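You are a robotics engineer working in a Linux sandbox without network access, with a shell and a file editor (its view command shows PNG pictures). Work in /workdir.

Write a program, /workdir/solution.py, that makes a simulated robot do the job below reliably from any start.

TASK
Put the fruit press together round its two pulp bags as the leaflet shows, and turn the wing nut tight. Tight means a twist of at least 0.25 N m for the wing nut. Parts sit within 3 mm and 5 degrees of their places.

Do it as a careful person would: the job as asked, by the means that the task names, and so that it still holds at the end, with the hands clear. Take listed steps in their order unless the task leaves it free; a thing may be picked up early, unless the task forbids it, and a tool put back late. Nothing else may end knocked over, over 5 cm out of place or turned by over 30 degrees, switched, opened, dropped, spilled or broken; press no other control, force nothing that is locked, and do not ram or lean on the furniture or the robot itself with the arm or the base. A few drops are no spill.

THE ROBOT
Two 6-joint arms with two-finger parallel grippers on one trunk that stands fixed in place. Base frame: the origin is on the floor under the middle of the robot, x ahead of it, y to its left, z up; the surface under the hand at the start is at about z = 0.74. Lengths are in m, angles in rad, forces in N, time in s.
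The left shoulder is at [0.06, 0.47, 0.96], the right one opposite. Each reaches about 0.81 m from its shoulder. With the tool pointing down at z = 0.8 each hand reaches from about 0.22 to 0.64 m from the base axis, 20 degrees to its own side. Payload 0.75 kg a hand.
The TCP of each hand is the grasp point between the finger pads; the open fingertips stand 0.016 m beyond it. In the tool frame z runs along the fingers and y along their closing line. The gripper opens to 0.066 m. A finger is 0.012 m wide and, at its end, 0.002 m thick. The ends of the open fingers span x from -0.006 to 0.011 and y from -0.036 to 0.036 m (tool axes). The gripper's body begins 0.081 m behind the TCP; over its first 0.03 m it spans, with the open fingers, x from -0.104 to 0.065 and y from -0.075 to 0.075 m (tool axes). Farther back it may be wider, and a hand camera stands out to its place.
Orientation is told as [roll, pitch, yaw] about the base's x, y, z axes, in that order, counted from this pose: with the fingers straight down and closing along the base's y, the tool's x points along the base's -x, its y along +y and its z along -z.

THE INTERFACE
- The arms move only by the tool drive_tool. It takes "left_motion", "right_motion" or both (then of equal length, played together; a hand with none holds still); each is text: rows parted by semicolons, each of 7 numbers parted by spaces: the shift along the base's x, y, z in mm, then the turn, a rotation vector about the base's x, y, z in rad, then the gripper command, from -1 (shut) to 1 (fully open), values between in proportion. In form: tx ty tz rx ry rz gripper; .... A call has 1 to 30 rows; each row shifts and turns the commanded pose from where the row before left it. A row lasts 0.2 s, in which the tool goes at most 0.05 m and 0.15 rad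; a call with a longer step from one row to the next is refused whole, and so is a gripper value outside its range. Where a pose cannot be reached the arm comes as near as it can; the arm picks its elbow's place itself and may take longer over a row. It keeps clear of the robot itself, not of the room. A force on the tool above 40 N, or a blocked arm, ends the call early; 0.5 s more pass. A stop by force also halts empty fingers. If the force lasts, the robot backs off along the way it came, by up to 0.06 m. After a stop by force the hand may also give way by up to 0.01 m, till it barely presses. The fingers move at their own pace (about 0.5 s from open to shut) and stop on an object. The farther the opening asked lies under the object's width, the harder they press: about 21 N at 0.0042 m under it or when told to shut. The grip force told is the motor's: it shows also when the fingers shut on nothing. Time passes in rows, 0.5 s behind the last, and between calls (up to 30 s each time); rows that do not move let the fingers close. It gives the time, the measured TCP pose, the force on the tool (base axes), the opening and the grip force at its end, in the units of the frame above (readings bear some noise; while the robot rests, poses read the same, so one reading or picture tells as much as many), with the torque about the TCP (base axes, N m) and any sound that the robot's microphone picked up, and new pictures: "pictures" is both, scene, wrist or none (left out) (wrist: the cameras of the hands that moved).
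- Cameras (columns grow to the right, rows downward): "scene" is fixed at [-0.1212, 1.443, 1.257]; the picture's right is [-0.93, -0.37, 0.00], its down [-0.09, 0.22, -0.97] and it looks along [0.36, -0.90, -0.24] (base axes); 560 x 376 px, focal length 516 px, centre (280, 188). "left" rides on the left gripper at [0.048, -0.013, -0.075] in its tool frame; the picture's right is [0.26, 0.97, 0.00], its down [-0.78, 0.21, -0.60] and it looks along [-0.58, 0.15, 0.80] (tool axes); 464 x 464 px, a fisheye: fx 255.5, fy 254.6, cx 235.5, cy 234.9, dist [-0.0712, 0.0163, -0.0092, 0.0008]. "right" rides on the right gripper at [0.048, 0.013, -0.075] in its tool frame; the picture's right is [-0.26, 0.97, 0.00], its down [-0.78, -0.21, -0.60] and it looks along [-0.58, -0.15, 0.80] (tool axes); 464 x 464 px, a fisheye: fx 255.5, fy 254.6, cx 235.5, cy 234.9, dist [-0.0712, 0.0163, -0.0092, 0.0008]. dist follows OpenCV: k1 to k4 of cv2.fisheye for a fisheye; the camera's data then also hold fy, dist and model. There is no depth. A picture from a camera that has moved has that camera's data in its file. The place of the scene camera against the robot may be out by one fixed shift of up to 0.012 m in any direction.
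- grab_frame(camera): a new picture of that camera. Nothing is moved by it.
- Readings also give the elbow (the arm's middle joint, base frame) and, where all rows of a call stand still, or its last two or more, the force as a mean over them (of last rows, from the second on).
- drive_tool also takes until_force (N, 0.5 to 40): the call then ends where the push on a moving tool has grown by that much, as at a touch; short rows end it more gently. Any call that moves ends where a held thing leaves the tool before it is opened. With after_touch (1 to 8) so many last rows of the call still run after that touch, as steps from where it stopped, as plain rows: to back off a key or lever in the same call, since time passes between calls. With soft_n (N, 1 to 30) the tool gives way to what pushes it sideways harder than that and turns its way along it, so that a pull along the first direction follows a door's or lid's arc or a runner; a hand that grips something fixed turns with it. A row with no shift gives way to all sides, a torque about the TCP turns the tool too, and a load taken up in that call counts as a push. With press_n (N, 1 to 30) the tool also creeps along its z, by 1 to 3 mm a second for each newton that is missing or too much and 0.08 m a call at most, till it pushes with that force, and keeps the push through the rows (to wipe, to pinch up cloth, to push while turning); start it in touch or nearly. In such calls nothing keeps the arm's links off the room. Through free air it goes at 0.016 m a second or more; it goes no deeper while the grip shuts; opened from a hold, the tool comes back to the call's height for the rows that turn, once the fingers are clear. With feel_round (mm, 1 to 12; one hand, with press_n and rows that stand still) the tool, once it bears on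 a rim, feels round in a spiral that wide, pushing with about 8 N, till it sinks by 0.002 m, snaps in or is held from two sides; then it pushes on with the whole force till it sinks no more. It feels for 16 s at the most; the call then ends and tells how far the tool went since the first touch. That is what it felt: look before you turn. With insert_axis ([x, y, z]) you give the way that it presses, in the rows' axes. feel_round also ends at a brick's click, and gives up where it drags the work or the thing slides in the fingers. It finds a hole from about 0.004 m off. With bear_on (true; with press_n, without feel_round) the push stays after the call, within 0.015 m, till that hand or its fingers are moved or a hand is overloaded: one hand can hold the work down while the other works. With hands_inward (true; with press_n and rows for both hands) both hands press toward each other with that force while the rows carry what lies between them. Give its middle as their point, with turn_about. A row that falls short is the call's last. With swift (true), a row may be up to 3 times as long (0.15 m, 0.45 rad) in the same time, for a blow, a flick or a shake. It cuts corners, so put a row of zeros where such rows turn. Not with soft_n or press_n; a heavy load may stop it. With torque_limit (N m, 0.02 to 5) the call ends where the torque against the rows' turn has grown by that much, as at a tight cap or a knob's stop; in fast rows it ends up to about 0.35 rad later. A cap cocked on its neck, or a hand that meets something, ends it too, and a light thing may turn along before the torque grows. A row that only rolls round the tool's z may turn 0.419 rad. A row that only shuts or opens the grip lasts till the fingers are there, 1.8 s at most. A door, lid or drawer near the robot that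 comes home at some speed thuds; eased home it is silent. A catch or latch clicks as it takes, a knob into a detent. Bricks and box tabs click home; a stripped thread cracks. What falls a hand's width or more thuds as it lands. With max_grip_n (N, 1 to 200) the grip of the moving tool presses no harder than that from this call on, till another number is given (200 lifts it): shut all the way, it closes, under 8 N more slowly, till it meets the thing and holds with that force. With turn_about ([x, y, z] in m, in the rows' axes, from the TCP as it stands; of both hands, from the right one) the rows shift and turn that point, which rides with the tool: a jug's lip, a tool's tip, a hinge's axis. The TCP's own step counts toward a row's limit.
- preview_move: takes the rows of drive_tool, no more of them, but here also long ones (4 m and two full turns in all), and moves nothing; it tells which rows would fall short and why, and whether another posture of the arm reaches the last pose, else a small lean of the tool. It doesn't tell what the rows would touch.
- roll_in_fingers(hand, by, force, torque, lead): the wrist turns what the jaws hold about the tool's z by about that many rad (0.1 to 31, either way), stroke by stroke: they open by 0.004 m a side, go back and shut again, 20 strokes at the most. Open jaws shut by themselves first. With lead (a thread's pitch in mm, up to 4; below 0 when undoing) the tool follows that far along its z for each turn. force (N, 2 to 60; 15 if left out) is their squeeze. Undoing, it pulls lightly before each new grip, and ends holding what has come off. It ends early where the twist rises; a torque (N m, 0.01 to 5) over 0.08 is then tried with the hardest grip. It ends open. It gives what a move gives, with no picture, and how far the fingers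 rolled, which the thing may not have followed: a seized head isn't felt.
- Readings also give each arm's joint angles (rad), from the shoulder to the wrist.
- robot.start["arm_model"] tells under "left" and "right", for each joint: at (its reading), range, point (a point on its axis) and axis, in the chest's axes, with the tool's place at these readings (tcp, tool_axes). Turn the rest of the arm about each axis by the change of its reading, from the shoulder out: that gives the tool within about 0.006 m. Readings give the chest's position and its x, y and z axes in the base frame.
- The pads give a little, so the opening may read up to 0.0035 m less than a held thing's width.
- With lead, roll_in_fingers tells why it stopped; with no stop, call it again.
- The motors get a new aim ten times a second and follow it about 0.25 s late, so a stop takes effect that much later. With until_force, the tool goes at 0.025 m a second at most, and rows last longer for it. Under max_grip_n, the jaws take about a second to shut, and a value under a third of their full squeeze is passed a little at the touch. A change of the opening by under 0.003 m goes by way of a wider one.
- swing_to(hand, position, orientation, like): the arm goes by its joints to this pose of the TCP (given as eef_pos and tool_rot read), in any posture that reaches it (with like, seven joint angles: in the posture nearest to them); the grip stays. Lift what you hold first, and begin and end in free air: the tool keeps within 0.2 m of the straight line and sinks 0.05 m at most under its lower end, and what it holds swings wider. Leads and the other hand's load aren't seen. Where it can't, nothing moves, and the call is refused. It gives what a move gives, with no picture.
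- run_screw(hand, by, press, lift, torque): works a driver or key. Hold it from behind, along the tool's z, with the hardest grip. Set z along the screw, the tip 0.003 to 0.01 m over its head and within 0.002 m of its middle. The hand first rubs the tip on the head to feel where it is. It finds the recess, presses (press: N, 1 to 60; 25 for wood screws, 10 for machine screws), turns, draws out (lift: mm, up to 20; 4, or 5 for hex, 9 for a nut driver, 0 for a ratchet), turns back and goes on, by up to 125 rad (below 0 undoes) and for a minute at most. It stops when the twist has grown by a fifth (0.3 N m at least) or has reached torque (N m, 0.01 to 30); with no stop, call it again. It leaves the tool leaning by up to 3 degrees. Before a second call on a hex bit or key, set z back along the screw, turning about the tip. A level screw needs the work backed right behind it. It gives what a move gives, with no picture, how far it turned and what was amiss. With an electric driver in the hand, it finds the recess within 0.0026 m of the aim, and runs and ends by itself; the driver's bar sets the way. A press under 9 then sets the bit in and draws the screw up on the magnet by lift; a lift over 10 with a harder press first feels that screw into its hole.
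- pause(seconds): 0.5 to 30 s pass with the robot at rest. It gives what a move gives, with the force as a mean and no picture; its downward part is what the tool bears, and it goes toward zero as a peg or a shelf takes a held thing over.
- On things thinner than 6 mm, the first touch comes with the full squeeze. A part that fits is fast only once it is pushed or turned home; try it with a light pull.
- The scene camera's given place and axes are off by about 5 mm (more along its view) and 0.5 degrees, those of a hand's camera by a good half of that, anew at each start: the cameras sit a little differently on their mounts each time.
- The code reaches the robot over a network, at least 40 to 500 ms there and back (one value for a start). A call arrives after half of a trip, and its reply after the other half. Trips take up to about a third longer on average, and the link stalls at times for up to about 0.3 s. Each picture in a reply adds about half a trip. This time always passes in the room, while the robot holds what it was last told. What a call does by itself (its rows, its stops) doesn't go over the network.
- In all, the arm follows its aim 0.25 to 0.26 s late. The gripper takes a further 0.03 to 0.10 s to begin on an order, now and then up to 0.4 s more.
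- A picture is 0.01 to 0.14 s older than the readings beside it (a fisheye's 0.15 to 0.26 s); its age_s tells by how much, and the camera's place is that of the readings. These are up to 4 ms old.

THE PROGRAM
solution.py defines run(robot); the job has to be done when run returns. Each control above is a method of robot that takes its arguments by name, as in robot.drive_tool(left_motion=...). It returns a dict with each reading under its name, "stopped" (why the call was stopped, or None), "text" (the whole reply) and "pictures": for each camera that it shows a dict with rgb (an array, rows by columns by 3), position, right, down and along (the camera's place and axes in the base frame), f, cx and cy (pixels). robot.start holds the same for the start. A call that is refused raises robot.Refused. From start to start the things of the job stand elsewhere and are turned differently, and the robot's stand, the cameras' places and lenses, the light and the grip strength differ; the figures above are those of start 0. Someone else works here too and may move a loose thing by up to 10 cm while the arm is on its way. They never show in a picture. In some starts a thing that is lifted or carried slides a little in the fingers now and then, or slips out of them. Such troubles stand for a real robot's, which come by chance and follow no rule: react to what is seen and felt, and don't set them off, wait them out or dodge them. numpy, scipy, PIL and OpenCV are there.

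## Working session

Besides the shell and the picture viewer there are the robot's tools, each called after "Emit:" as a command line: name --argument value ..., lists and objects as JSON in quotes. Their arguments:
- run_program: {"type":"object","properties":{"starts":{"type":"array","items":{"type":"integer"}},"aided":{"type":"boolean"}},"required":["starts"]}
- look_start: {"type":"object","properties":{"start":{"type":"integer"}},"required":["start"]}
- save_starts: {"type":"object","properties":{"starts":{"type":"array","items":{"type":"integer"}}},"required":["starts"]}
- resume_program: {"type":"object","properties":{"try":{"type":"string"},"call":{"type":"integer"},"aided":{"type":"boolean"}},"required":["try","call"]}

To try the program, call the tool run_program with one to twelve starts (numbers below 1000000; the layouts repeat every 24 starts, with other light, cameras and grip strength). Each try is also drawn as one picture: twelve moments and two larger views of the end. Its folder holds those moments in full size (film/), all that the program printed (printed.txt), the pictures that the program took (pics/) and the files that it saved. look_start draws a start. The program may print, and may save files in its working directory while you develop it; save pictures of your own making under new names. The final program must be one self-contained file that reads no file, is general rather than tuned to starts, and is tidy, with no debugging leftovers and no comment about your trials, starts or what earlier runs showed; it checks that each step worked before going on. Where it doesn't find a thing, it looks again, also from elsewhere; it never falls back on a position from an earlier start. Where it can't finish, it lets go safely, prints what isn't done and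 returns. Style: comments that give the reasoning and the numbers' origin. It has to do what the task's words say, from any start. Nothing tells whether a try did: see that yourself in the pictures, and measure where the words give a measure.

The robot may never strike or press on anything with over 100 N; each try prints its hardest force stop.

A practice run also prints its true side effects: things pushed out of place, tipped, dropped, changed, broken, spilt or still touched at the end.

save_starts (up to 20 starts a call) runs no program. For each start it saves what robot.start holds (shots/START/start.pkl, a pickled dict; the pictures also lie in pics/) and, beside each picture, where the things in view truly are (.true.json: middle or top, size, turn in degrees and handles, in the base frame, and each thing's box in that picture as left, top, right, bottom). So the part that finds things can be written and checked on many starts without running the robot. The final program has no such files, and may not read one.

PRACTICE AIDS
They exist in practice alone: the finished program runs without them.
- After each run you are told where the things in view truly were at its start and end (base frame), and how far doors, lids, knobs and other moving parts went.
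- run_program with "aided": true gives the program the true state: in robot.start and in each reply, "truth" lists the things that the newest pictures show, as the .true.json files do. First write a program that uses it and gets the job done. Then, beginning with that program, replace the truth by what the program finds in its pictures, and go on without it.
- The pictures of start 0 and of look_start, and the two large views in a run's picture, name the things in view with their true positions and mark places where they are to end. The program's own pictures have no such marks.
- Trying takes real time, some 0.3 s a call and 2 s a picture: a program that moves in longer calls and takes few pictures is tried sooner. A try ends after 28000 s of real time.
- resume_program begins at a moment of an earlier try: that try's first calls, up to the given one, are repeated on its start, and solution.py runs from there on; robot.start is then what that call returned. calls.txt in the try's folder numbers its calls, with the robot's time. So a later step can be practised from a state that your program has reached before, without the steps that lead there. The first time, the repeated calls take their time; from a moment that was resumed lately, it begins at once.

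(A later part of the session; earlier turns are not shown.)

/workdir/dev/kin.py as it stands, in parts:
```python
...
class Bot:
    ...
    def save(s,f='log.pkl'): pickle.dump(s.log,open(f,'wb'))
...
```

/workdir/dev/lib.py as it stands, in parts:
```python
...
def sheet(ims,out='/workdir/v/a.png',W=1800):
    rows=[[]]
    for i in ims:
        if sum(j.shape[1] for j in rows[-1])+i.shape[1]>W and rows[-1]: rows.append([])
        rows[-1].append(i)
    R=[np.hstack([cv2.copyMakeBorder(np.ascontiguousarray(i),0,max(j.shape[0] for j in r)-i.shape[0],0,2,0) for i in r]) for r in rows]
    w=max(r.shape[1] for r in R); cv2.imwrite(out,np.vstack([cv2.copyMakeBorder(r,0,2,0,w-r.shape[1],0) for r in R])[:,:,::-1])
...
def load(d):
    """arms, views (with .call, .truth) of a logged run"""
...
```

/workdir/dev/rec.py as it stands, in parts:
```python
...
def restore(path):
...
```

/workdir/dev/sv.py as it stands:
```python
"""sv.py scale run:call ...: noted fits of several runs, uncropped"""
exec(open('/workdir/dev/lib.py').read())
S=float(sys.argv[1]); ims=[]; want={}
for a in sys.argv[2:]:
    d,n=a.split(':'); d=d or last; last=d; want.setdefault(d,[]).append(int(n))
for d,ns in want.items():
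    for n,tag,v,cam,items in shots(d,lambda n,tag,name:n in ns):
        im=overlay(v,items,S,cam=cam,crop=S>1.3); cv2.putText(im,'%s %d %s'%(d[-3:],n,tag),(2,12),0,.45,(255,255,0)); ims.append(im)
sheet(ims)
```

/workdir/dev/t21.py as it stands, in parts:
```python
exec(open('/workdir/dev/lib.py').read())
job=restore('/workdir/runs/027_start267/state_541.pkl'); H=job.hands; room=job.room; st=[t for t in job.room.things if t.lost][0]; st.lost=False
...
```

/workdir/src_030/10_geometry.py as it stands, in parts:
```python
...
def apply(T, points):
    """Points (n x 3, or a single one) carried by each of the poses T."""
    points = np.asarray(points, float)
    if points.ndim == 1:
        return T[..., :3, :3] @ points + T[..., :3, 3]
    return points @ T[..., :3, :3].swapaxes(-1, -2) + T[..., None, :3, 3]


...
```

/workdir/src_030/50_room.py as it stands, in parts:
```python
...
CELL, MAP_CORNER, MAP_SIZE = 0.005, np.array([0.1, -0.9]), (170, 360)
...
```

View /workdir/v/a.png

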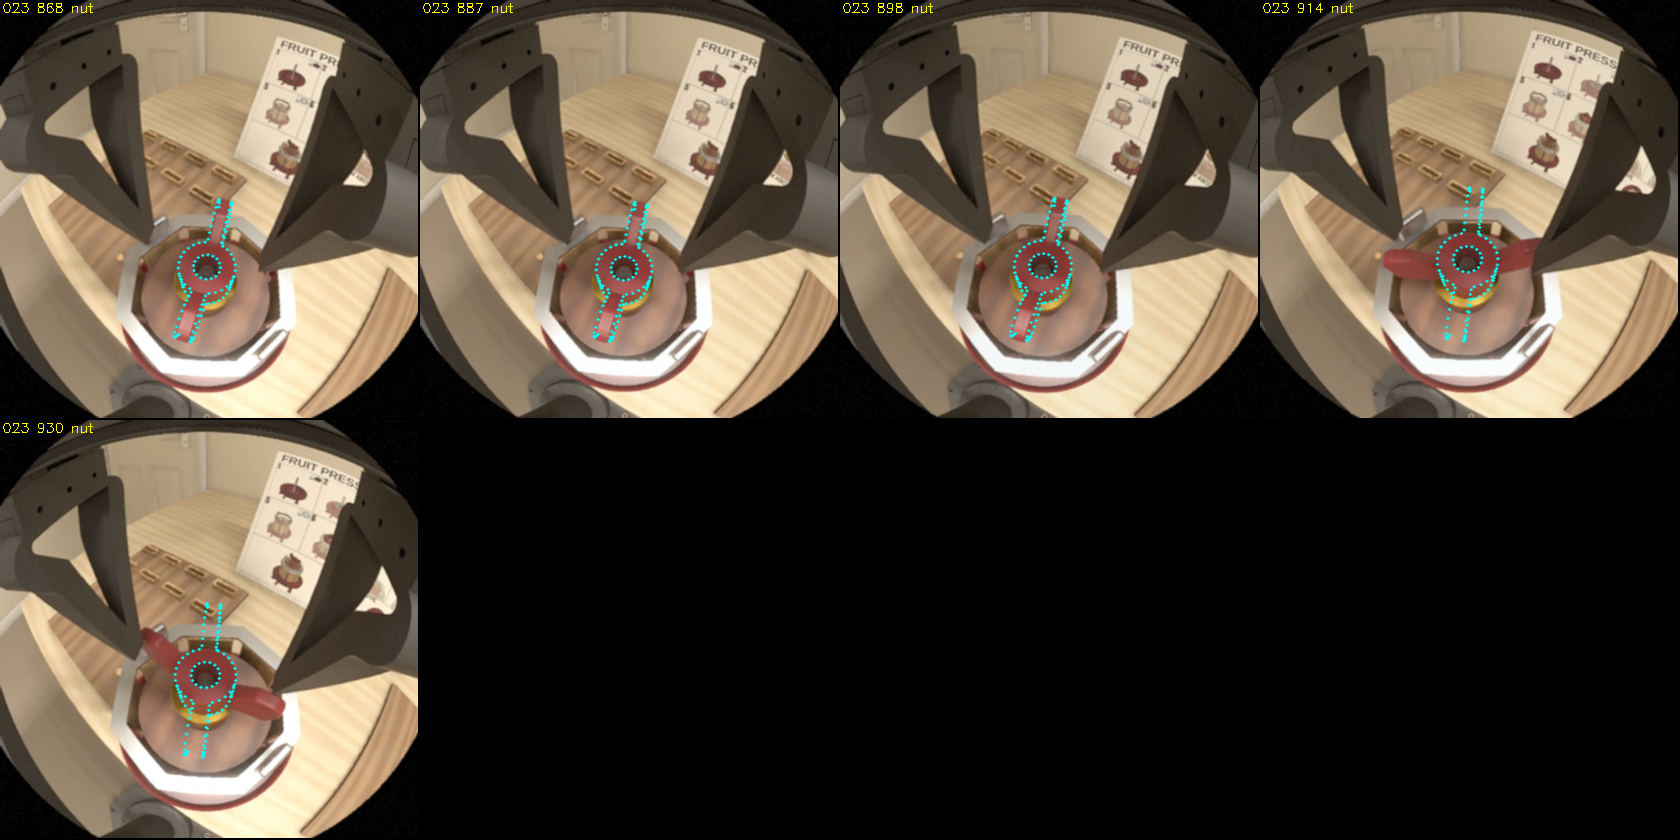

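```bash
cd /workdir; cat > dev/lg.py <<'E'
import pickle,sys,numpy as np
f=open('/workdir/runs/%s/log.pkl'%sys.argv[1],'rb'); a,b=int(sys.argv[2]),int(sys.argv[3])
for i in range(b+1):
    n,kw,r=pickle.load(f)
    if i<a: continue
    side=kw.get('hand') or kw.get('camera') or ('left' if 'left_motion' in kw else 'right')
    m=kw.get(side+'_motion'); rows=np.array([x.split() for x in m.split(';')],float) if m else None
    print(i,n[:5],side[0],'' if rows is None else '%d rows %s %s g%.2f'%(len(rows),rows[:,:3].sum(0).round(1),rows[:,3:6].sum(0).round(2),rows[-1,6]),
      *([np.array(r[side+'_eef_pos'])*1e3,r[side+'_tool_rot'],r[side+'_force'],r[side+'_wrist_torque'],r[side+'_opening'],'t%.1f'%r['t']] if side+'_eef_pos' in r else []),(r.get('stopped') or '')[:30], *[l for l in r.get('text','').split('\n') if 'sound' in l or 'heard' in l])
E
python dev/lg.py 030_start1023 866 912 | sed 's/  */ /g'
```

```text
866 drive l 6 rows [-0.1 0.1 40.7] [0. 0. 0.] g0.52 [413. 61.5 991.4] [0.035, 0.012, -2.744] [-9.8, 11.4, -4.6] [-0.02, -0.12, 0.03] 0.0504 t1384.0 
867 drive l 27 rows [0.3 0.4 2.3] [-0.12 0.13 3.13] g0.52 [414.3 61.9 995.6] [-0.024, -0.016, 0.394] [-9.5, 12.4, -4.1] [-0.1, 0.0, -0.07] 0.0504 t1390.0 
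868 grab_ l 
869 drive l 1 rows [0. 0. 0.] [0. 0. 0.] g0.52 [414.3 61.8 995.7] [-0.026, -0.016, 0.394] [-9.5, 12.0, -4.0] [-0.08, -0.02, -0.09] 0.0504 t1391.2 
870 drive l 3 rows [ -2. 1.1 -16.5] [-0.01 0. 0.04] g0.52 [414. 61.6 969.1] [-0.018, -0.011, 0.437] [12.7, -12.4, 1.8] [0.12, 0.03, -0.08] 0.0504 t1392.4 
871 drive l 3 rows [ 0.9 -0.8 -4.1] [ 0.01 0. -0.06] g0.52 [413.9 60.3 969. ] [-0.025, -0.01, 0.384] [8.4, -9.9, 1.1] [0.03, 0.08, 0.12] 0.0504 t1393.6 
872 drive l 4 rows [ -0.3 0.3 -24.4] [0. 0. 0.] g0.52 [412.3 62.2 944.7] [-0.013, -0.007, 0.382] [-1.5, 3.5, -2.6] [-0.08, -0.11, -0.03] 0.0504 t1395.2 
873 drive l 1 rows [0. 0. 0.] [0. 0. 0.] g-1.00 [412.7 60.4 944.9] [-0.019, -0.01, 0.382] [-1.4, 3.2, 0.2] [-0.25, -0.13, -0.04] 0.0315 t1396.7 
874 drive l 5 rows [ 0.7 -0.8 2.3] [ 0.01 -0.02 -0.36] g-1.00 [412.6 60.7 944.8] [-0.014, -0.016, 0.026] [1.0, -0.8, -0.6] [0.01, 0.0, 0.13] 0.0315 t1398.4 
875 drive l 5 rows [0. 0. 0.] [ 0.01 -0.02 -0.36] g-1.00 [413.1 61.1 944.7] [-0.005, -0.021, -0.33] [9.4, -11.1, 1.8] [0.33, 0.04, 0.14] 0.0315 t1400.0 
876 drive l 5 rows [0. 0. 0.] [ 0.01 -0.02 -0.36] g-1.00 [413.2 61.5 944.6] [0.003, -0.021, -0.694] [3.4, -3.1, 0.7] [0.04, -0.25, 0.15] 0.0315 t1401.6 
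877 drive l 5 rows [0. 0. 0.] [ 0.01 -0.02 -0.36] g-1.00 [413.4 61.8 944.4] [0.009, -0.019, -1.052] [-2.0, 2.0, -0.5] [0.04, -0.33, 0.14] 0.0315 t1403.3 
878 drive l 5 rows [0. 0. 0.] [ 0.01 -0.02 -0.36] g-1.00 [413.7 61.9 944.3] [0.016, -0.014, -1.41] [4.2, -5.0, -0.3] [0.1, 0.02, 0.16] 0.0315 t1404.9 
879 drive l 5 rows [0. 0. 0.] [ 0.01 -0.02 -0.36] g-1.00 [414. 61.8 944.6] [0.021, -0.007, -1.771] [0.9, -0.8, 0.1] [0.06, -0.27, 0.16] 0.0315 t1406.5 
880 drive l 5 rows [0. 0. 0.] [ 0.01 -0.02 -0.36] g-1.00 [414.4 61.7 944.5] [0.023, -0.002, -2.133] [6.7, -8.1, -0.1] [0.16, -0.11, 0.12] 0.0315 t1408.2 
881 drive l 5 rows [0. 0. 0.] [ 0.01 -0.02 -0.36] g-1.00 [414.5 61.6 944.4] [0.024, 0.006, -2.489] [-2.6, 4.7, -3.3] [-0.27, -0.31, 0.16] 0.0315 t1409.8 
882 drive l 4 rows [0. 0. 0.] [ 0.01 -0.01 -0.26] g-1.00 [414.6 61.4 944.1] [0.023, 0.011, -2.746] [1.4, -0.8, -0.2] [0.24, 0.07, 0.15] 0.0315 t1411.4 
883 drive l 2 rows [ 1. 0.1 -1.3] [-0. -0. 0.03] g-1.00 [414.7 61.4 944.1] [0.023, 0.01, -2.733] [0.0, -0.8, -0.3] [0.12, 0.05, -0.13] 0.0315 t1412.5 
884 drive l 1 rows [0. 0. 0.] [0. 0. 0.] g0.52 [414. 61.9 944.5] [0.019, 0.009, -2.733] [0.0, 0.4, -1.6] [-0.03, -0.11, -0.01] 0.0504 t1413.5 
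885 drive l 5 rows [-0.1 0.1 40.7] [0. 0. 0.] g0.52 [414.1 61.5 993.1] [0.021, 0.009, -2.732] [-10.2, 12.5, -5.4] [-0.08, -0.07, -0.05] 0.0504 t1415.1 
886 drive l 27 rows [-1.1 0.8 15.5] [-0.16 0.13 3.13] g0.52 [415. 60.9 997.8] [-0.03, -0.014, 0.403] [3.9, -5.1, -0.3] [0.0, 0.11, -0.09] 0.0504 t1421.1 
887 grab_ l 
888 drive l 1 rows [0. 0. 0.] [0. 0. 0.] g0.52 [415. 60.8 998. ] [-0.032, -0.016, 0.403] [4.3, -5.7, 0.3] [0.06, 0.1, -0.13] 0.0504 t1422.3 
889 drive l 3 rows [ -1.6 1.4 -33.3] [0.01 0.02 0.07] g0.52 [413.7 61.9 964.4] [-0.016, -0.009, 0.468] [11.8, -12.8, 1.8] [0.06, 0.13, -0.1] 0.0504 t1423.7 
890 drive l 2 rows [ 1.1 -1.3 8.6] [-0.01 -0.01 -0. ] g0.52 [413.6 62. 970.2] [-0.021, -0.01, 0.473] [-0.5, 1.1, -4.3] [-0.03, -0.08, -0.07] 0.0504 t1424.7 
891 drive l 3 rows [-0.4 0.5 -8.7] [ 0.02 0.01 -0.06] g0.52 [413.5 60.8 970.4] [-0.026, -0.009, 0.421] [2.7, -3.4, 1.7] [-0.08, 0.01, 0.08] 0.0504 t1426.0 
892 drive l 5 rows [ -0.3 0.4 -33.7] [0.01 0.01 0. ] g0.52 [412.5 62.2 938.2] [-0.016, -0.007, 0.421] [5.5, -7.4, 2.9] [0.06, 0.15, 0.12] 0.0504 t1427.6 
893 drive l 1 rows [0. 0. 0.] [0. 0. 0.] g-1.00 [412.4 61.8 938.6] [-0.018, -0.007, 0.419] [-4.9, 5.7, -0.3] [-0.16, -0.09, 0.12] 0.04 t1429.1 
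894 drive l 2 rows [ 0.3 -1.5 5.4] [-0.01 -0.01 0.02] g-1.00 [412.3 61.7 938.6] [-0.018, -0.007, 0.433] [-4.3, 6.3, -2.2] [-0.06, -0.16, -0.12] 0.04 t1430.2 
895 drive l 1 rows [0. 0. 0.] [0. 0. 0.] g0.58 [412. 62.3 939.1] [-0.012, -0.007, 0.433] [0.5, 0.4, -2.4] [0.05, 0.07, -0.02] 0.052 t1431.2 
896 drive l 6 rows [-0.1 0.1 40.7] [0. 0. 0.] g0.58 [413.1 61.2 987.5] [-0.023, -0.01, 0.435] [-8.8, 12.0, -4.5] [-0.06, -0.11, -0.03] 0.052 t1433.0 
897 drive l 3 rows [3.3 1. 8.1] [-0. -0.01 -0.03] g0.58 [415.3 59.9 993.6] [-0.026, -0.018, 0.412] [-4.6, 6.3, -0.9] [0.12, 0.06, 0.01] 0.052 t1434.2 
898 grab_ l 
899 drive l 1 rows [0. 0. 0.] [0. 0. 0.] g0.52 [415.4 59.8 993.6] [-0.026, -0.018, 0.412] [-4.4, 5.2, -1.1] [0.08, 0.04, 0.05] 0.0501 t1436.0 
900 drive l 30 rows [ -3.5 0.9 -10. ] [ 0.06 -0.05 -1.49] g0.52 [412.7 62.2 977.3] [0.009, -0.009, -1.081] [0.8, -2.4, -1.2] [0.06, 0.03, 0.12] 0.0501 t1442.6 
901 drive l 30 rows [ -0.6 0.7 -11.8] [ 0.06 -0.06 -1.49] g0.52 [413.9 61.7 976.4] [0.031, 0.017, -2.574] [-0.3, 0.6, 4.3] [0.01, -0.01, 0.16] 0.0495 t1449.2 
902 drive l 3 rows [-0. 0. -0.8] [ 0. -0. -0.1] g0.52 [414.4 61.7 976.4] [0.032, 0.019, -2.67] [3.9, -4.1, 8.7] [0.12, -0.03, 0.13] 0.0493 t1450.5 
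903 drive l 2 rows [ -0.6 -0.2 -12.1] [ 0.02 0.02 -0. ] g0.52 [414.9 61.3 976.1] [0.035, 0.019, -2.67] [2.4, -3.6, 14.7] [-0.05, -0.02, 0.06] 0.0491 t1451.5 
904 drive l 2 rows [-1. 0.6 -3.8] [ 0.01 0.01 -0. ] g0.52 [414.8 61.4 975.9] [0.038, 0.021, -2.672] [3.0, -3.3, 16.4] [-0.03, -0.18, 0.12] 0.0493 t1452.5 
905 drive l 2 rows [-0.6 0.3 -3.1] [0. 0.01 0. ] g0.52 [414.7 61.7 975.9] [0.037, 0.019, -2.67] [-5.4, 6.8, 12.5] [-0.31, -0.37, 0.12] 0.0498 t1453.6 
906 drive l 2 rows [-0.5 0.1 -3.1] [ 0. 0.01 -0. ] g0.52 [414.8 61.4 975.9] [0.038, 0.02, -2.67] [3.0, -2.4, 20.0] [-0.14, -0.26, 0.12] 0.0494 t1454.6 
907 drive l 3 rows [ 1.1 -1. 8.6] [-0.01 -0.01 -0.06] g0.52 [414.8 61.5 976. ] [0.035, 0.021, -2.731] [-6.2, 7.9, 10.4] [-0.31, -0.29, 0.14] 0.0497 t1455.8 
908 drive l 5 rows [ -0.4 0.5 -39.3] [0.01 0.01 0. ] g0.52 [415.9 60.6 975.8] [0.075, 0.031, -2.733] [3.3, -4.4, 2.2] [0.05, 0.1, 0.0] 0.0502 t1457.5 stopped in row 5 (left hand): 
909 drive l 2 rows [0. 0. 0.] [0. 0. 0.] g0.52 [415.5 60.8 977.2] [0.071, 0.031, -2.733] [-3.2, 4.1, 0.2] [0.12, 0.04, 0.0] 0.0502 t1458.5 
910 drive l 1 rows [0. 0. 0.] [0. 0. 0.] g0.88 [416. 60.1 976.5] [0.075, 0.033, -2.733] [1.7, -2.3, 1.2] [0.0, -0.03, 0.01] 0.0621 t1459.3 
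911 drive l 5 rows [-0. 0. 40.7] [0. 0. 0.] g0.88 [ 416. 60.7 1016.8] [0.064, 0.03, -2.731] [-10.8, 11.4, -4.5] [-0.08, -0.03, 0.03] 0.0621 t1460.9 
912 swing l [ 415.5 61. 1018.8] [0.063, 0.03, -2.732] [-8.5, 9.2, -5.0] [-0.05, -0.1, 0.02] 0.0621 t1461.8 
```

```bash
cd /workdir; python dev/lg.py 030_start1021 72 83 | sed 's/  */ /g'; echo; python dev/lg.py 030_start1020 163 178 | sed 's/  */ /g'; python dev/sv.py 0.9 030_start1020:157 :166 :169 :181; python - <<'E'
from PIL import Image
a=Image.open('/workdir/v/a.png'); b=Image.open('/workdir/runs/030_start1021/film.png').crop((0,600,1280,1000))
c=Image.new('RGB',(max(a.width,b.width),a.height+b.height)); c.paste(a,(0,0)); c.paste(b,(0,a.height)); c.save('/workdir/v/a.png')
E
```

```text
72 drive r 25 rows [ 148. 682.9 -118.5] [-0. -0.22 1.97] g1.00 [347.8 -52.8 975.5] [0.0, -0.239, 0.86] [-4.9, -9.3, -2.9] [-0.12, 0.06, 0.08] 0.0659 t164.4 
73 drive r 9 rows [ -5.4 -11. -129.6] [-0.21 0.15 -0. ] g1.00 [343.1 -62.6 848.9] [-0.032, 0.007, 0.864] [-2.3, -3.9, 2.0] [-0.06, 0.11, 0.07] 0.0659 t166.8 
74 grab_ r 
75 drive r 1 rows [0. 0. 0.] [0. 0. 0.] g-0.27 [343.1 -62.9 847.8] [-0.033, 0.009, 0.861] [-4.3, -5.2, 2.0] [0.06, 0.03, -0.08] 0.0238 t168.2 
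76 drive r 3 rows [ 2.1 -4.6 -23.8] [-0. 0.01 -0.01] g-0.27 [345.5 -63.8 827.8] [-0.031, 0.009, 0.855] [0.8, 1.1, 3.4] [-0.14, 0.08, -0.01] 0.0238 t169.5 
77 drive r 3 rows [ -1.3 1.1 -21.7] [-0. -0. 0.] g-0.27 [345.2 -64.7 807.9] [-0.03, 0.009, 0.857] [0.9, 0.9, 3.3] [-0.09, -0.01, -0.05] 0.0238 t170.8 
78 drive r 1 rows [0. 0. 0.] [0. 0. 0.] g-1.00 [345.9 -65.4 807.8] [-0.031, 0.009, 0.855] [1.5, 0.4, 5.0] [-0.25, -0.16, -0.06] 0.0043 t171.8 
79 drive r 11 rows [-56. 49.5 4.2] [ 0.01 -0.01 0. ] g-1.00 [345.8 -57.7 807.6] [-0.075, 0.011, 0.776] [7.7, -24.3, 6.5] [0.03, -0.22, 0.27] 0.0043 t174.7 
80 drive r 3 rows [ 58.4 -37.5 5.1] [-0.03 -0.03 -0.08] g-1.00 [345.7 -57.4 807.7] [-0.079, 0.012, 0.782] [-6.8, -8.8, -4.0] [-0.07, -0.23, 0.13] 0.0039 t176.0 
81 drive r 1 rows [0. 0. 0.] [0. 0. 0.] g-0.27 [346. -56.5 809.3] [-0.077, 0.012, 0.78] [-1.2, -3.8, -0.4] [-0.06, 0.0, 0.11] 0.0242 t177.1 
82 drive r 6 rows [ 1.1 1.2 58.1] [ 0.01 -0.01 -0. ] g-0.27 [345.8 -57.8 855.9] [-0.081, 0.012, 0.775] [0.1, -1.0, -3.5] [0.04, -0.09, 0.08] 0.0242 t179.0 
83 drive r 6 rows [ 35.9 -67.8 149. ] [ 0.11 0.28 -0.49] g-0.27 [ 385.7 -119.5 1005.6] [0.14, 0.19, 0.295] [0.1, 0.0, -4.0] [0.01, -0.08, 0.07] 0.0242 t180.9 

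163 drive l 2 rows [ 0.2 0.1 -8.7] [ 0. -0. 0.] g0.55 [699.9 329. 819.5] [-0.049, -0.37, -0.15] [2.3, -0.5, 3.8] [0.04, 0.12, -0.04] 0.0511 t375.6 
164 drive l 1 rows [0. 0. 0.] [0. 0. 0.] g-1.00 [699.1 328.1 818.8] [-0.049, -0.37, -0.15] [-9.1, 2.6, 3.2] [-0.2, -0.09, -0.06] 0.0374 t377.4 
165 drive l 7 rows [ 3.3 -1.3 67.8] [-0.01 -0.04 -0.01] g-1.00 [696.2 329.1 851.2] [-0.047, -0.346, -0.155] [2.0, -0.5, -7.8] [-0.12, -0.02, -0.1] 0.0374 t379.7 
166 grab_ l 
167 drive l 8 rows [-49.7 10.4 192. ] [-0.04 -0.21 0. ] g-1.00 [ 658.4 337.1 1055.2] [-0.067, -0.572, -0.146] [17.2, -3.5, 1.6] [-0.05, 0.19, -0.02] 0.0374 t383.5 
168 drive l 23 rows [-259.4 -439.2 -234.1] [ 0.16 0.19 -0.95] g-1.00 [393.2 -97.4 837.4] [-0.051, -0.342, -1.099] [-5.2, 7.3, -0.5] [0.04, 0.1, 0.15] 0.0374 t389.0 
169 grab_ l 
170 drive l 2 rows [8.6 3.9 3.4] [-0.02 -0.02 0. ] g-1.00 [395.8 -96.5 829.9] [-0.038, -0.352, -1.111] [9.0, -18.0, -0.8] [0.05, 0.13, 0.09] 0.0374 t391.2 
171 drive l 2 rows [ -2.2 0.9 -16.1] [0.02 0.01 0. ] g-1.00 [395.9 -96.3 829.6] [-0.038, -0.356, -1.11] [-4.3, 5.5, 1.2] [-0.16, -0.19, 0.01] 0.0374 t392.5 
172 drive l 2 rows [ 1.2 -0.7 8. ] [-0.01 -0.01 0. ] g-1.00 [395.9 -95.9 830. ] [-0.038, -0.354, -1.11] [-4.5, 4.8, -2.4] [-0.11, -0.09, 0.0] 0.0374 t393.8 
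173 drive l 4 rows [ -1.4 2.1 -24. ] [0.02 0.01 0. ] g-1.00 [398.3 -97.9 828.9] [-0.038, -0.372, -1.107] [-3.6, 3.9, 10.8] [0.04, 0.04, -0.03] 0.0374 t395.5 
174 drive l 2 rows [ 0.1 -0. -4. ] [ 0. -0. 0.] g-1.00 [398.5 -98. 828.8] [-0.038, -0.374, -1.107] [-2.3, 2.0, 15.0] [0.23, 0.24, 0.02] 0.0374 t396.8 
175 drive l 2 rows [-2.1 -7.9 28.3] [-0.04 -0.02 -0. ] g-1.00 [398.3 -98. 829.1] [-0.038, -0.373, -1.105] [2.0, -3.1, -0.8] [-0.25, -0.16, 0.0] 0.0374 t398.1 
176 drive l 1 rows [0. 0. 0.] [0. 0. 0.] g0.56 [398.1 -97. 825. ] [-0.038, -0.37, -1.105] [8.9, -15.0, -1.1] [0.16, 0.04, 0.04] 0.0514 t399.4 
177 drive l 6 rows [-0.5 -0.4 56.5] [-0.02 -0.01 -0.01] g0.56 [398.1 -97.9 873. ] [-0.04, -0.373, -1.11] [0.2, 1.4, -4.4] [-0.08, -0.04, -0.09] 0.0514 t401.7 
178 drive l 30 rows [-92.1 821.8 196.5] [0.03 0.3 1.88] g0.56 [ 310.8 719.7 1095.5] [-0.059, -0.068, 0.766] [4.5, 5.7, 3.3] [0.08, -0.05, -0.1] 0.0514 t408.7 
```

View /workdir/v/a.png

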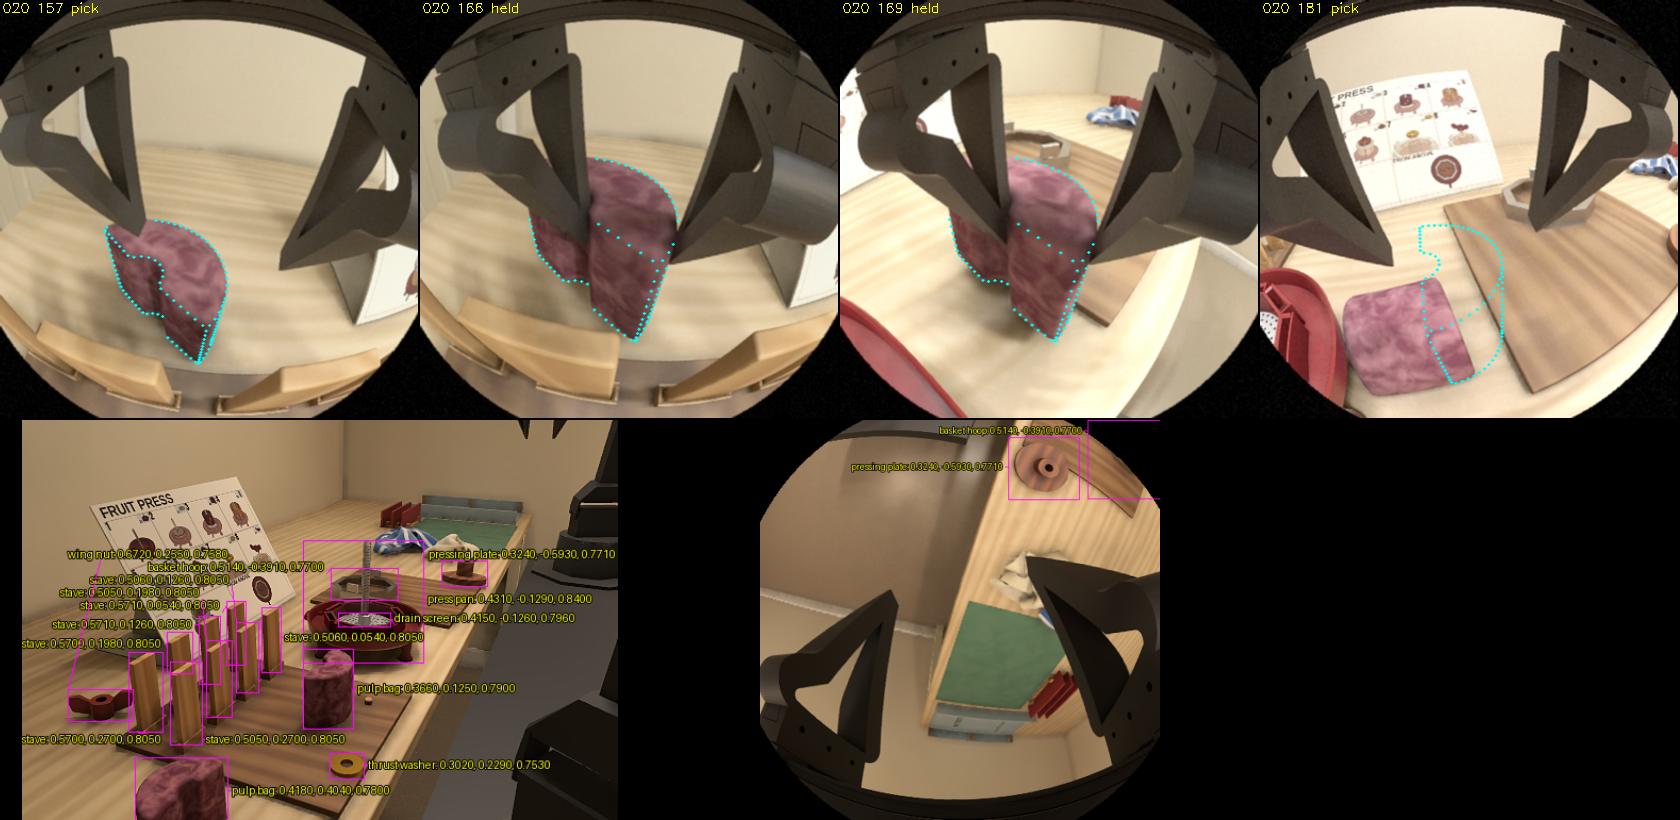

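```bash
cd /workdir; cat dev/lib.py | head -60; cat > dev/t22.py <<'E'
exec(open('/workdir/dev/lib.py').read())
ims=[]
for d in sys.argv[1:]:
    fs=sorted(glob.glob('/workdir/runs/%s/state_*.pkl'%d),key=lambda f:int(f.split('_')[-1][:-4])); room=restore(fs[1]).room
    im=np.dstack([(room.height-.74)*100*255,(room.lowest-.74)*100*255,room.table*120]).clip(0,255).astype(np.uint8)
    for t in room.things:
        for p in apply(t.T,t.shape.skin): im[tuple(np.clip(((p[:2]-MAP_CORNER)/CELL).astype(int),0,np.array(MAP_SIZE)-1))]=0,200,255
    im=cv2.resize(im[::-1,::-1][:,40:-40],None,fx=1.5,fy=1.5,interpolation=0); cv2.putText(im,d[-4:],(2,12),0,.45,(255,255,0)); ims.append(im)
sheet(ims)
E
python dev/t22.py $(cd runs; ls -d 030_*); for d in runs/028_* runs/030_*; do awk -v d=$d '$2=="put"{p=($0 ~ /False/); l=$0} p&&($2=="caught"){print substr(d,6),l,"|",$3,$6}' $d/notes.txt; done | cut -c1-110
```

```text
import glob,pickle,sys,time,json,os
for _f in sorted(glob.glob('/workdir/src/*.py')): exec(compile(open(_f).read(),_f,'exec'))
exec(compile(open('/workdir/dev/rec.py').read(),'rec.py','exec'))
np.set_printoptions(suppress=True,linewidth=190,precision=4)
def readlog(d):
    f=open(f'/workdir/runs/{d}/log.pkl','rb'); L=[]
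    while True:
        try: L.append(pickle.load(f))
        except Exception: return L
class Dummy:
    def __init__(s,start): s.start=start
def sheet(ims,out='/workdir/v/a.png',W=1800):
    rows=[[]]
    for i in ims:
        if sum(j.shape[1] for j in rows[-1])+i.shape[1]>W and rows[-1]: rows.append([])
        rows[-1].append(i)
    R=[np.hstack([cv2.copyMakeBorder(np.ascontiguousarray(i),0,max(j.shape[0] for j in r)-i.shape[0],0,2,0) for i in r]) for r in rows]
    w=max(r.shape[1] for r in R); cv2.imwrite(out,np.vstack([cv2.copyMakeBorder(r,0,2,0,w-r.shape[1],0) for r in R])[:,:,::-1])
def overlay(view,items,S=2,gam=0.7,crop=True,cam=None):
    """items: (shape,T) in world"""
    im=cv2.resize((255*(view.image/255.)**gam).astype(np.uint8),None,fx=S,fy=S,interpolation=cv2.INTER_CUBIC); U=[np.zeros((0,2))]
    for sh,T in items:
        s=Sight(view,view.camera if cam is None else cam,Solids()); u=(s.pixels(apply(T,s.visible(sh,T)[:,0]))+.5)*S-.5; U.append(u)
        for p in u: cv2.circle(im,(int(p[0]*16),int(p[1]*16)),14,(0,255,255),-1,cv2.LINE_AA,4)
    U=np.vstack(U)
    if crop and len(U):
        U=np.clip(U,0,464*S); lo=np.maximum(U.min(0)-25,0).astype(int); hi=(U.max(0)+25).astype(int); im=im[lo[1]:hi[1],lo[0]:hi[0]]
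    return np.ascontiguousarray(im[::-1,::-1])
def tune(fn,par,groups,widths=(3,2,2,1.5,1.5,1,1,.8,.8),pd=.003,verbose=True):
    """groups: [[sights,T,doubt]]; fits shape parameters (dict) and poses together"""
    keys=list(par); p0=np.array([par[k] for k in keys],float); p=p0.copy(); n=len(keys); T0=[g[1] for g in groups]
    for width in widths:
        shapes=[fn(**dict(zip(keys,p+1e-5*e))) for e in np.vstack([np.zeros(n),np.eye(n)])]; data=[]
        for sights,T,doubt in groups:
            F=[]
            for s in sights:
                eye=apply(inv(T),s.eye); O=[sh.outline(eye) for sh in shapes]; e=O[0]; W=apply(T,e[:,0])
                ok=s.view.shows(s.pixels(W))&~shapes[0].solids.hide(eye,e[:,0])&~s.screens.hide(s.eye,W,skin=-.0005)
                if ok.sum()<5: continue
                J,wh,st=s.measure(e[ok],T,max(3,int(2.5*width)),shapes[0].plain and shapes[0].material)
                Jp=np.stack([(((o[ok,0]-e[ok,0])/1e-5@T[:3,:3].T)*J[:,:3]).sum(1) for o in O[1:]],1)
                F.append((J,Jp,wh,st))
            data.append([np.concatenate(x) for x in zip(*F)] if F else None)
        dp=np.zeros(n); X=np.zeros((len(groups),6))
        for it in range(5):
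            H=np.eye(n)/pd**2; g=-(p+dp-p0)/pd**2; keep=[]
            for i,(d,(sg,T,doubt)) in enumerate(zip(data,groups)):
                if d is None: keep.append(None); continue
                J,Jp,wh,st=d; off=wh-(J@X[i]+Jp@dp)[:,None]; pull=st**2*np.exp(-.5*(off/width)**2); tot=pull.sum(1); w=tot/(tot+.003)/width**2; r=(pull*off).sum(1)/(tot+1e-12)
                P=np.linalg.inv(doubt); A=J.T@(J*w[:,None])+P; B=J.T@(Jp*w[:,None]); a=J.T@(w*r)-P@(gap(T,T0[i])+X[i]); Ai=np.linalg.inv(A)
                H+=Jp.T@(Jp*w[:,None])-B.T@Ai@B; g+=Jp.T@(w*r)-B.T@Ai@a; keep.append((Ai,B,a))
            st_=np.linalg.solve(H,g); dp+=st_
            for i,k in enumerate(keep):
                if k: X[i]+=k[0]@(k[2]-k[1]@st_)
        p+=dp
        for i,g_ in enumerate(groups): g_[1]=nudged(g_[1],X[i])
    if verbose: print(' '.join('%s=%.4f(%.1f)'%(k,v,s*1e3) for k,v,s in zip(keys,p,np.sqrt(np.diag(np.linalg.inv(H))))))
    return dict(zip(keys,p))
def load(d):
    """arms, views (with .call, .truth) of a logged run"""
028_start283 84 put pulp bag right False 0 0 | -0.002 -1.2
030_start1014 131 put pulp bag left False 0 0 | -0.002 -1.6
030_start1014 541 put stave left False 0 0 | -0.002 -1.6
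030_start1020 166 put pulp bag left False 0.668 0 | -0.002 -9.3
030_start1021 130 put pulp bag left False 0 0 | -0.002 -1.2
030_start1023 157 put pulp bag left False 0.62 0 | -0.002 -2.6
```

View /workdir/v/a.png

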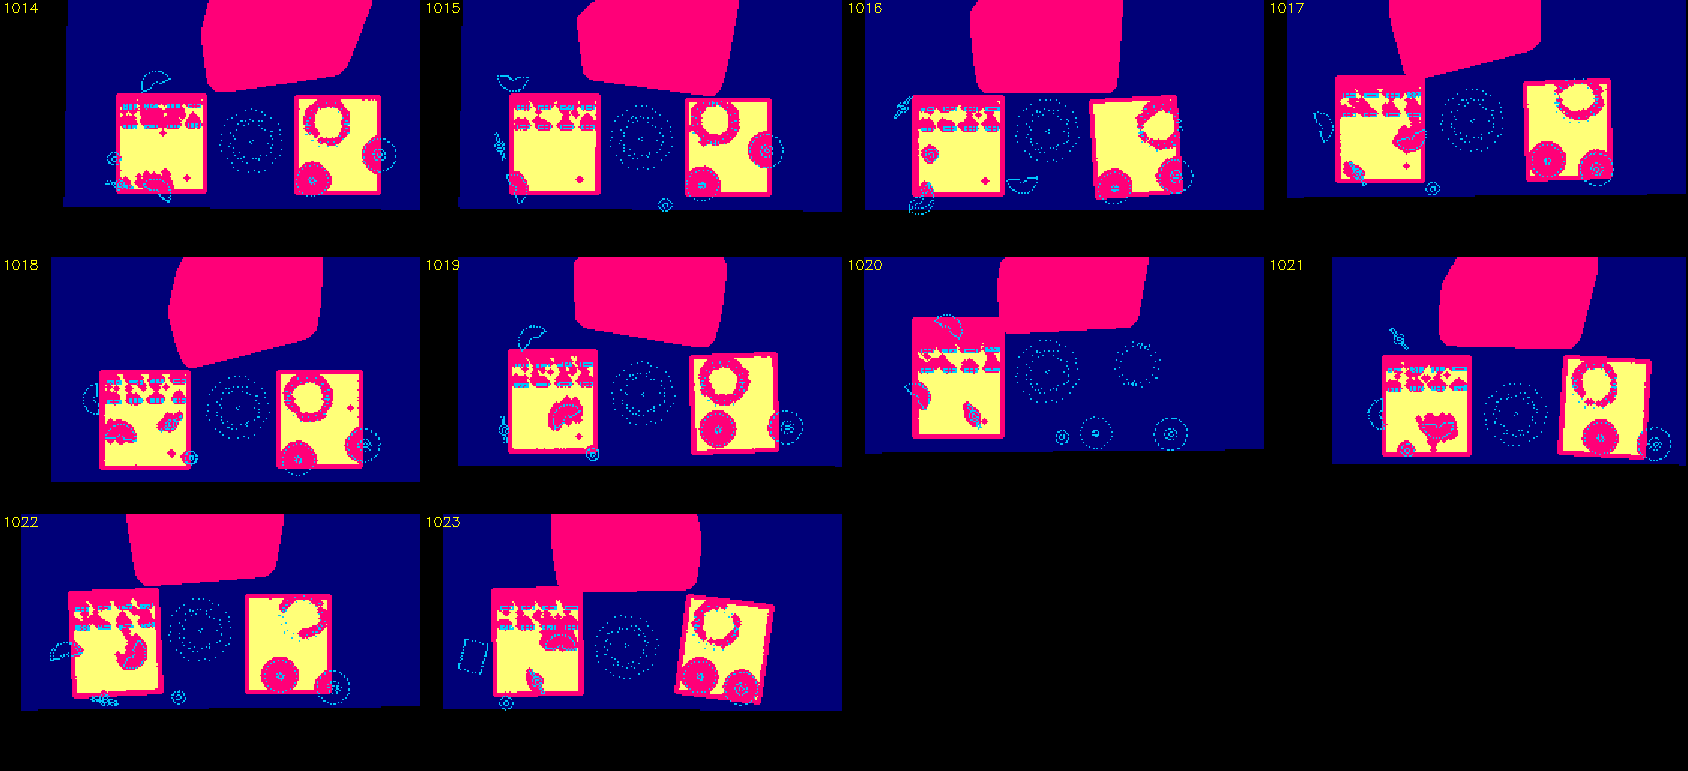

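```bash
cd /workdir; cat src/27_colours.py; sed -n 60,130p dev/lib.py; sed -n 1,75p src/40_vision.py; sed -n 160,190p src/55_finding.py
```

```text
# ---------------------------------------------------------------- colours
# A colour is told as log(red / green), log(green / blue) and log(red), less the same for the table
# in that camera, which takes out the light and the camera's cast. Each material lies along a line
# from lit to shaded. The ends, and the scatter round the line, were measured in pictures.
UNSEEN, UNKNOWN, GLARE, PINE, WALNUT, OAK, CHERRY, RED, PINK, BRASS, WHITE = range(11)
COLOURS = ((PINE, (-0.04, -0.01, 0.05), (0.04, 0.04, -0.4), 0.025),  # the table
           (WALNUT, (0.11, 0.02, -0.3), (0.17, 0.10, -0.8), 0.028),  # the boards
           (OAK, (0.16, 0.21, -0.1), (0.33, 0.38, -0.9), 0.04),  # the staves
           (OAK, (0.08, 0.09, 0.18), (0.12, 0.14, 0.0), 0.022),  # the same, lit from straight above
           (CHERRY, (0.14, -0.11, -0.25), (0.36, 0.12, -1.1), 0.028),  # the plate
           (RED, (0.24, -0.20, -0.3), (0.70, -0.19, -0.7), 0.03),  # the pan and the nut, glossy
           (RED, (0.60, -0.08, -0.9), (1.50, -0.20, -1.4), 0.09),
           (PINK, (0.31, -0.29, -0.25), (0.56, -0.30, -1.2), 0.035),  # the bags
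           (PINK, (0.45, -0.24, -0.9), (0.50, -0.14, -1.3), 0.04),
           (BRASS, (-0.08, 0.25, 0.1), (0.20, 0.90, -0.4), 0.08),  # the washer
           (WHITE, (-0.14, -0.23, 0.0), (-0.02, -0.09, -0.6), 0.03))  # steel and paper


def tints(rgb):
    red, green, blue = np.moveaxis(np.log(rgb + np.float32(6)), -1, 0)
    return np.stack([red - green, green - blue, red], -1)


def materials(tint):
    """The likeliest material for each tint."""
    best, labels = np.full(tint.shape[:-1], np.inf), np.full(tint.shape[:-1], UNKNOWN, np.uint8)
    for label, lit, shaded, scatter in COLOURS:
        scale = np.float32([scatter, scatter, 0.22])
        off, line = (tint - np.float32(lit)) / scale, np.float32(np.subtract(shaded, lit)) / scale
        off -= np.clip(off @ line / (line @ line), 0, 1)[..., None] * line
        far = np.einsum("...i,...i", off, off)
        cost = np.where(far < 14, far + 4 * math.log(scatter), np.inf)
        labels[cost < best] = label
        best = np.minimum(best, cost)
    return labels


    """arms, views (with .call, .truth) of a logged run"""
    L=readlog(d); st=L[0][2]; arms=[Arm(Dummy(st),h) for h in('left','right')]; V=[]
    for a in arms: find_mount(a,st['pictures'][a.side])
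    for i,(n,kw,r) in enumerate(L[1:],1):
        if n=='grab_frame':
            if kw['camera']=='scene': continue
            a=arms[kw['camera']=='right']; v=View(a,r['pictures'][a.side]); v.call=i; v.truth=r.get('truth'); V.append(v)
        elif 'left_eef_pos' in r:
            for a in arms: a.take(r)
    return arms,V
SH={s.name:s for s in (SCREEN,BAG,STAVE,HOOP,PLATE,WASHER,NUT)}; SH['press pan']=PAN
def true_pose(t):
    """(shape, level pose) from a truth entry; the tilt's direction is not told"""
    s=SH[t['name']]; yaw=(t['yaw']+{PAN:-90,BAG:90,STAVE:90,HOOP:-90}.get(s,0))*DEG
    c={PAN:(.0155,0,.1),BAG:(.0275,0,.04),STAVE:(0,0,.055),HOOP:(0,0,.0205),SCREEN:(0,0,.011),PLATE:(0,0,.025),WASHER:(0,0,.003),NUT:(0,0,.018)}[s]
    return s,pose(np.array(t['centre'])-rz(yaw)@c,rz(yaw))
def truth_of(k):
    T={}
    for f in ('scene','left','right'):
        for t in json.load(open(f'/workdir/shots/{k%24}/pics/000_{f}.true.json'))['things']:
            if t['name'] in SH: T[(t['name'],*t['centre'])]=t
    return list(T.values())
def labelled(k,LAB={}):
    if not LAB: LAB.update(pickle.load(open('/workdir/dev/lab.pkl','rb')))
    arms,V=load(f'012_start{k}')
    for a,(o,m) in zip(arms,LAB[k]['cal']): a.offset,a.mount=o,m
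    S=dict(SH,pan=PAN)
    return arms,V,[Thing(S[n],T) for n,T,e,t in LAB[k]['things']]
PAL=np.array([(0,0,0),(60,60,60),(255,255,255),(240,220,170),(120,80,40),(255,150,0),(0,160,0),(255,0,0),(255,100,255),(255,255,0),(120,200,255)],np.uint8)
def culprit(room,arm,q):
    b,r=arm_balls(arm,q,max(arm.opening,arm.grip)); n=len(b); w=()
    if arm.load: b=np.vstack([b,apply(arm.fk(q)@arm.load[1],arm.load[0].shape.skin)]); r=np.r_[r,np.zeros(len(b)-n)]; w=[arm.load[0]]
    d=room.distance(b,w)-r; i=d.argmin(); o=min((t for t in room.things if t not in w),key=lambda t:t.shape.bulk.distance(apply(inv(t.T),b[i:i+1]))[0])
    return '%.1fmm %s%d at %s near %s'%(d[i]*1e3,'load' if i>=n else 'ball',i,b[i].round(3),o.shape.name)
class Replay:
    """plays a run's logged replies back, from call n on"""
    def __init__(s,d,n):
        s.L=readlog(d); s.first=int(open(f'/workdir/runs/{d}/notes.txt').read().split()[0]) if s.L[0][2].get('t',0)>1 else 0
        s.start=s.L[0][2]; s.n=n; s.t=0; s.o=sys.stdout; s.Refused=KeyError; Rec.me=s
    def __getattr__(s,name):
        def call(**kw):
            s.n+=1
            if s.n-s.first>=len(s.L): raise EOFError
            nm,k,r=s.L[s.n-s.first]
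            if nm!=name: raise EOFError((s.n,nm,name))
            return r
        return call
def replay(d,n):
    Replay(d,n); return restore(f'/workdir/runs/{d}/state_{n}.pkl')
def resumed(d):
    w=open(f'/workdir/runs/{d}/notes.txt').read().split(); Replay(d,int(w[0])); return restore(w[2])
def shots(d,sel=lambda n,tag,name:True):
    """(call, tag, view, camera, items) for the fits that a run noted"""
    L=readlog(d); w=open(f'/workdir/runs/{d}/notes.txt').read().split(); first=int(w[0]) if w[1]=='resumed' else 0
    f=open(f'/workdir/runs/{d}/shots.pkl','rb'); S=dict(SH,pan=PAN); out=[]
    class A: pass
    while True:
        try: n,tag,side,cam,mount,op,items=pickle.load(f)
        except EOFError: return out
        if sel(n,tag,items[0][0]):
            a=A(); a.read=None; a.opening=op; a.mount=mount; a.side=side; k=n-first
            while side not in (L[k][2].get('pictures') or {}): k-=1
            v=View(a,L[k][2]['pictures'][side]); out.append((n,tag,v,cam,[(S[s],T) for s,T in items]))
def replay(d,state,upto):
    """the job saved at that call, and the views taken from there up to a later call"""
    L=readlog(d); w=open(f'/workdir/runs/{d}/notes.txt').read().split(); first=int(w[0]) if w[1]=='resumed' else 0
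    job=restore(f'/workdir/runs/{d}/state_{state}.pkl'); views=[]; arms={a.side:a for a in job.room.arms}
    for t in job.room.things:
        if t.mishaps.shape[1]!=len(t.shape.grips): t.mishaps=np.zeros((2,len(t.shape.grips)))
    for k in range(state+1,upto+1):
        nm,kw,r=L[k-first]
# ---------------------------------------------------------------- pictures
class View:
    """A picture from a hand's fisheye, with the readings that it was taken at."""

    def __init__(self, arm, picture):
        self.arm, self.read, self.opening = arm, arm.read, arm.opening
        self.image = cv2.GaussianBlur(np.ascontiguousarray(picture["rgb"]), (0, 0), 0.6)
        self.focal = np.float32([picture["f"], picture["fy"]])
        self.centre = np.float32([picture["cx"], picture["cy"]])
        self.bend = np.float32([*picture["dist"][::-1], 1])
        self.open = self.open_pixels()
        self.call = Rec.me and Rec.me.n  #dev
        self.trim = np.eye(4)  # what is known of this one view's error, in the camera's axes

    @property
    def camera(self):
        """Worked out anew each time, because the calibration keeps improving."""
        return self.arm.fk(self.read + self.arm.offset) @ self.arm.mount @ self.trim

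    def pixels(self, points):
        """Where points, given in the camera's axes, show in the picture."""
        radius = np.hypot(points[..., 0], points[..., 1]) + 1e-12
        angle = np.minimum(np.arctan2(radius, points[..., 2]), 1.5)
        scale = angle * np.polyval(self.bend, angle * angle) / radius
        return points[..., :2] * scale[..., None] * self.focal + self.centre

    def sample(self, image, pixels):
        """The image's values at the pixels (any array of them); 0 outside the picture."""
        flat = pixels.reshape(-1, 2).astype(np.float32)
        padded = np.resize(flat, (len(flat) // 1000 + 1, 1000, 2))  # remap takes no very long rows
        values = cv2.remap(image, padded, None, cv2.INTER_LINEAR).reshape(-1, *image.shape[2:])
        return values[:len(flat)].reshape(pixels.shape[:-1] + image.shape[2:]).astype(np.float32)

    def shows(self, pixels, distance=1.0):
        """Whether the pixels show what lies that far from the camera."""
        return self.sample(self.open, pixels) > np.minimum(1000 * distance, 254)

    def labels(self):
        labels = materials(tints(self.image) - self.arm.table_tint)
        labels[(self.image.max(2) > 250) & (labels != BRASS)] = GLARE
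        labels[self.open < 255] = UNSEEN
        return labels

    def project(self, points):
        into = inv(self.camera).astype(np.float32)
        return self.pixels(points.astype(np.float32) @ into[:3, :3].T + into[:3, 3])

    def labels_at(self, points):
        column, row = np.moveaxis(self.project(points) + 0.5, -1, 0).astype(np.int32)
        return self.labels[row.clip(0, self.labels.shape[0] - 1), column.clip(0, self.labels.shape[1] - 1)]

    def open_pixels(self):
        """How far (mm) each pixel sees: 255 into the room, less at the fingers, 0 at the rail and the rim."""
        mask = np.zeros(self.image.shape[:2], np.uint8)
        cv2.circle(mask, tuple(self.centre.astype(int).tolist()), int(1.02 * self.focal[0]), 255, -1)
        mask[:3], mask[-50:], mask[:, :3], mask[:, -3:] = 0, 0, 0, 0
        depth = np.full_like(mask, 255)
        z = np.linspace(FINGER[0, 0], FINGER[-1, 0], 25)
        back, front, inner, outer = finger_cut(z)
        cuts = apply(inv(self.arm.mount), [np.stack([np.stack([x, side * (self.opening / 2 + y), z], -1) for x in
                                                     np.linspace(back, front, 4) for y in (inner, outer)], 1)
                                           for side in (1, -1)])
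        pieces = np.concatenate([cuts[:, 1:], cuts[:, :-1]], 2).reshape(-1, 16, 3)
        for piece in sorted(pieces, key=lambda piece: -norm(piece, axis=1).min()):
            cv2.fillConvexPoly(depth, cv2.convexHull(np.int32(self.pixels(piece))), 1000 * norm(piece, axis=1).min())
        return cv2.erode(np.minimum(mask, depth), np.ones((5, 5)))

    def see_between_fingers(self):
        """The fingers' model is too stout there. They are black, so what is as light as wood is no finger."""
        tint = tints(self.image) - self.arm.table_tint
        wood = np.uint8(np.isin(materials(tint), (PINE, OAK, WALNUT)) & (tint[..., 2] > -1))
        gap = (cv2.dilate(cv2.erode(wood, np.ones((5, 5))), np.ones((9, 9))) > 0) & (0 < self.open) & (self.open < 255)
        self.open[gap], self.labels[gap] = 255, OAK



def patches(mask, least):
    """The outlines of the mask's solid patches of more than least square metres."""
    solid = cv2.morphologyEx(mask.astype(np.uint8), cv2.MORPH_OPEN, np.ones((5, 5)))
    outlines = cv2.findContours(solid, cv2.RETR_EXTERNAL, cv2.CHAIN_APPROX_SIMPLE)[0]
    return [outline for outline in outlines if cv2.contourArea(outline) * CELL ** 2 > least]


def filled(outlines):
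    """The mask of the outlines' convex hulls."""
    mask = np.zeros(MAP_SIZE, np.uint8)
    for outline in outlines:
        cv2.fillConvexPoly(mask, cv2.convexHull(np.int32(np.round(outline))), 1)
    return mask > 0


def inside_edge(cells, light, weight, outward):
    """The cells on the table's side of one of its edges. That is the straight line, about square
    to the bearing outward, across which the light falls off the most."""
    best, inside = 0.0, None
    for angle in outward + np.radians(np.arange(-6, 6.1, 0.5)):
        bins = np.int32(cells @ heading(angle)[:2] / CELL + 300)
        total = np.bincount(bins, weight)
        profile = np.bincount(bins, weight * light) / (total + 1e-9)
        fall = (profile[:-3] - profile[3:]) * profile[:-3] * np.minimum(total[:-3], total[3:])
        if fall.max() > best:
            best, inside = fall.max(), bins <= fall.argmax() + 1
    return inside.reshape(MAP_SIZE)
```

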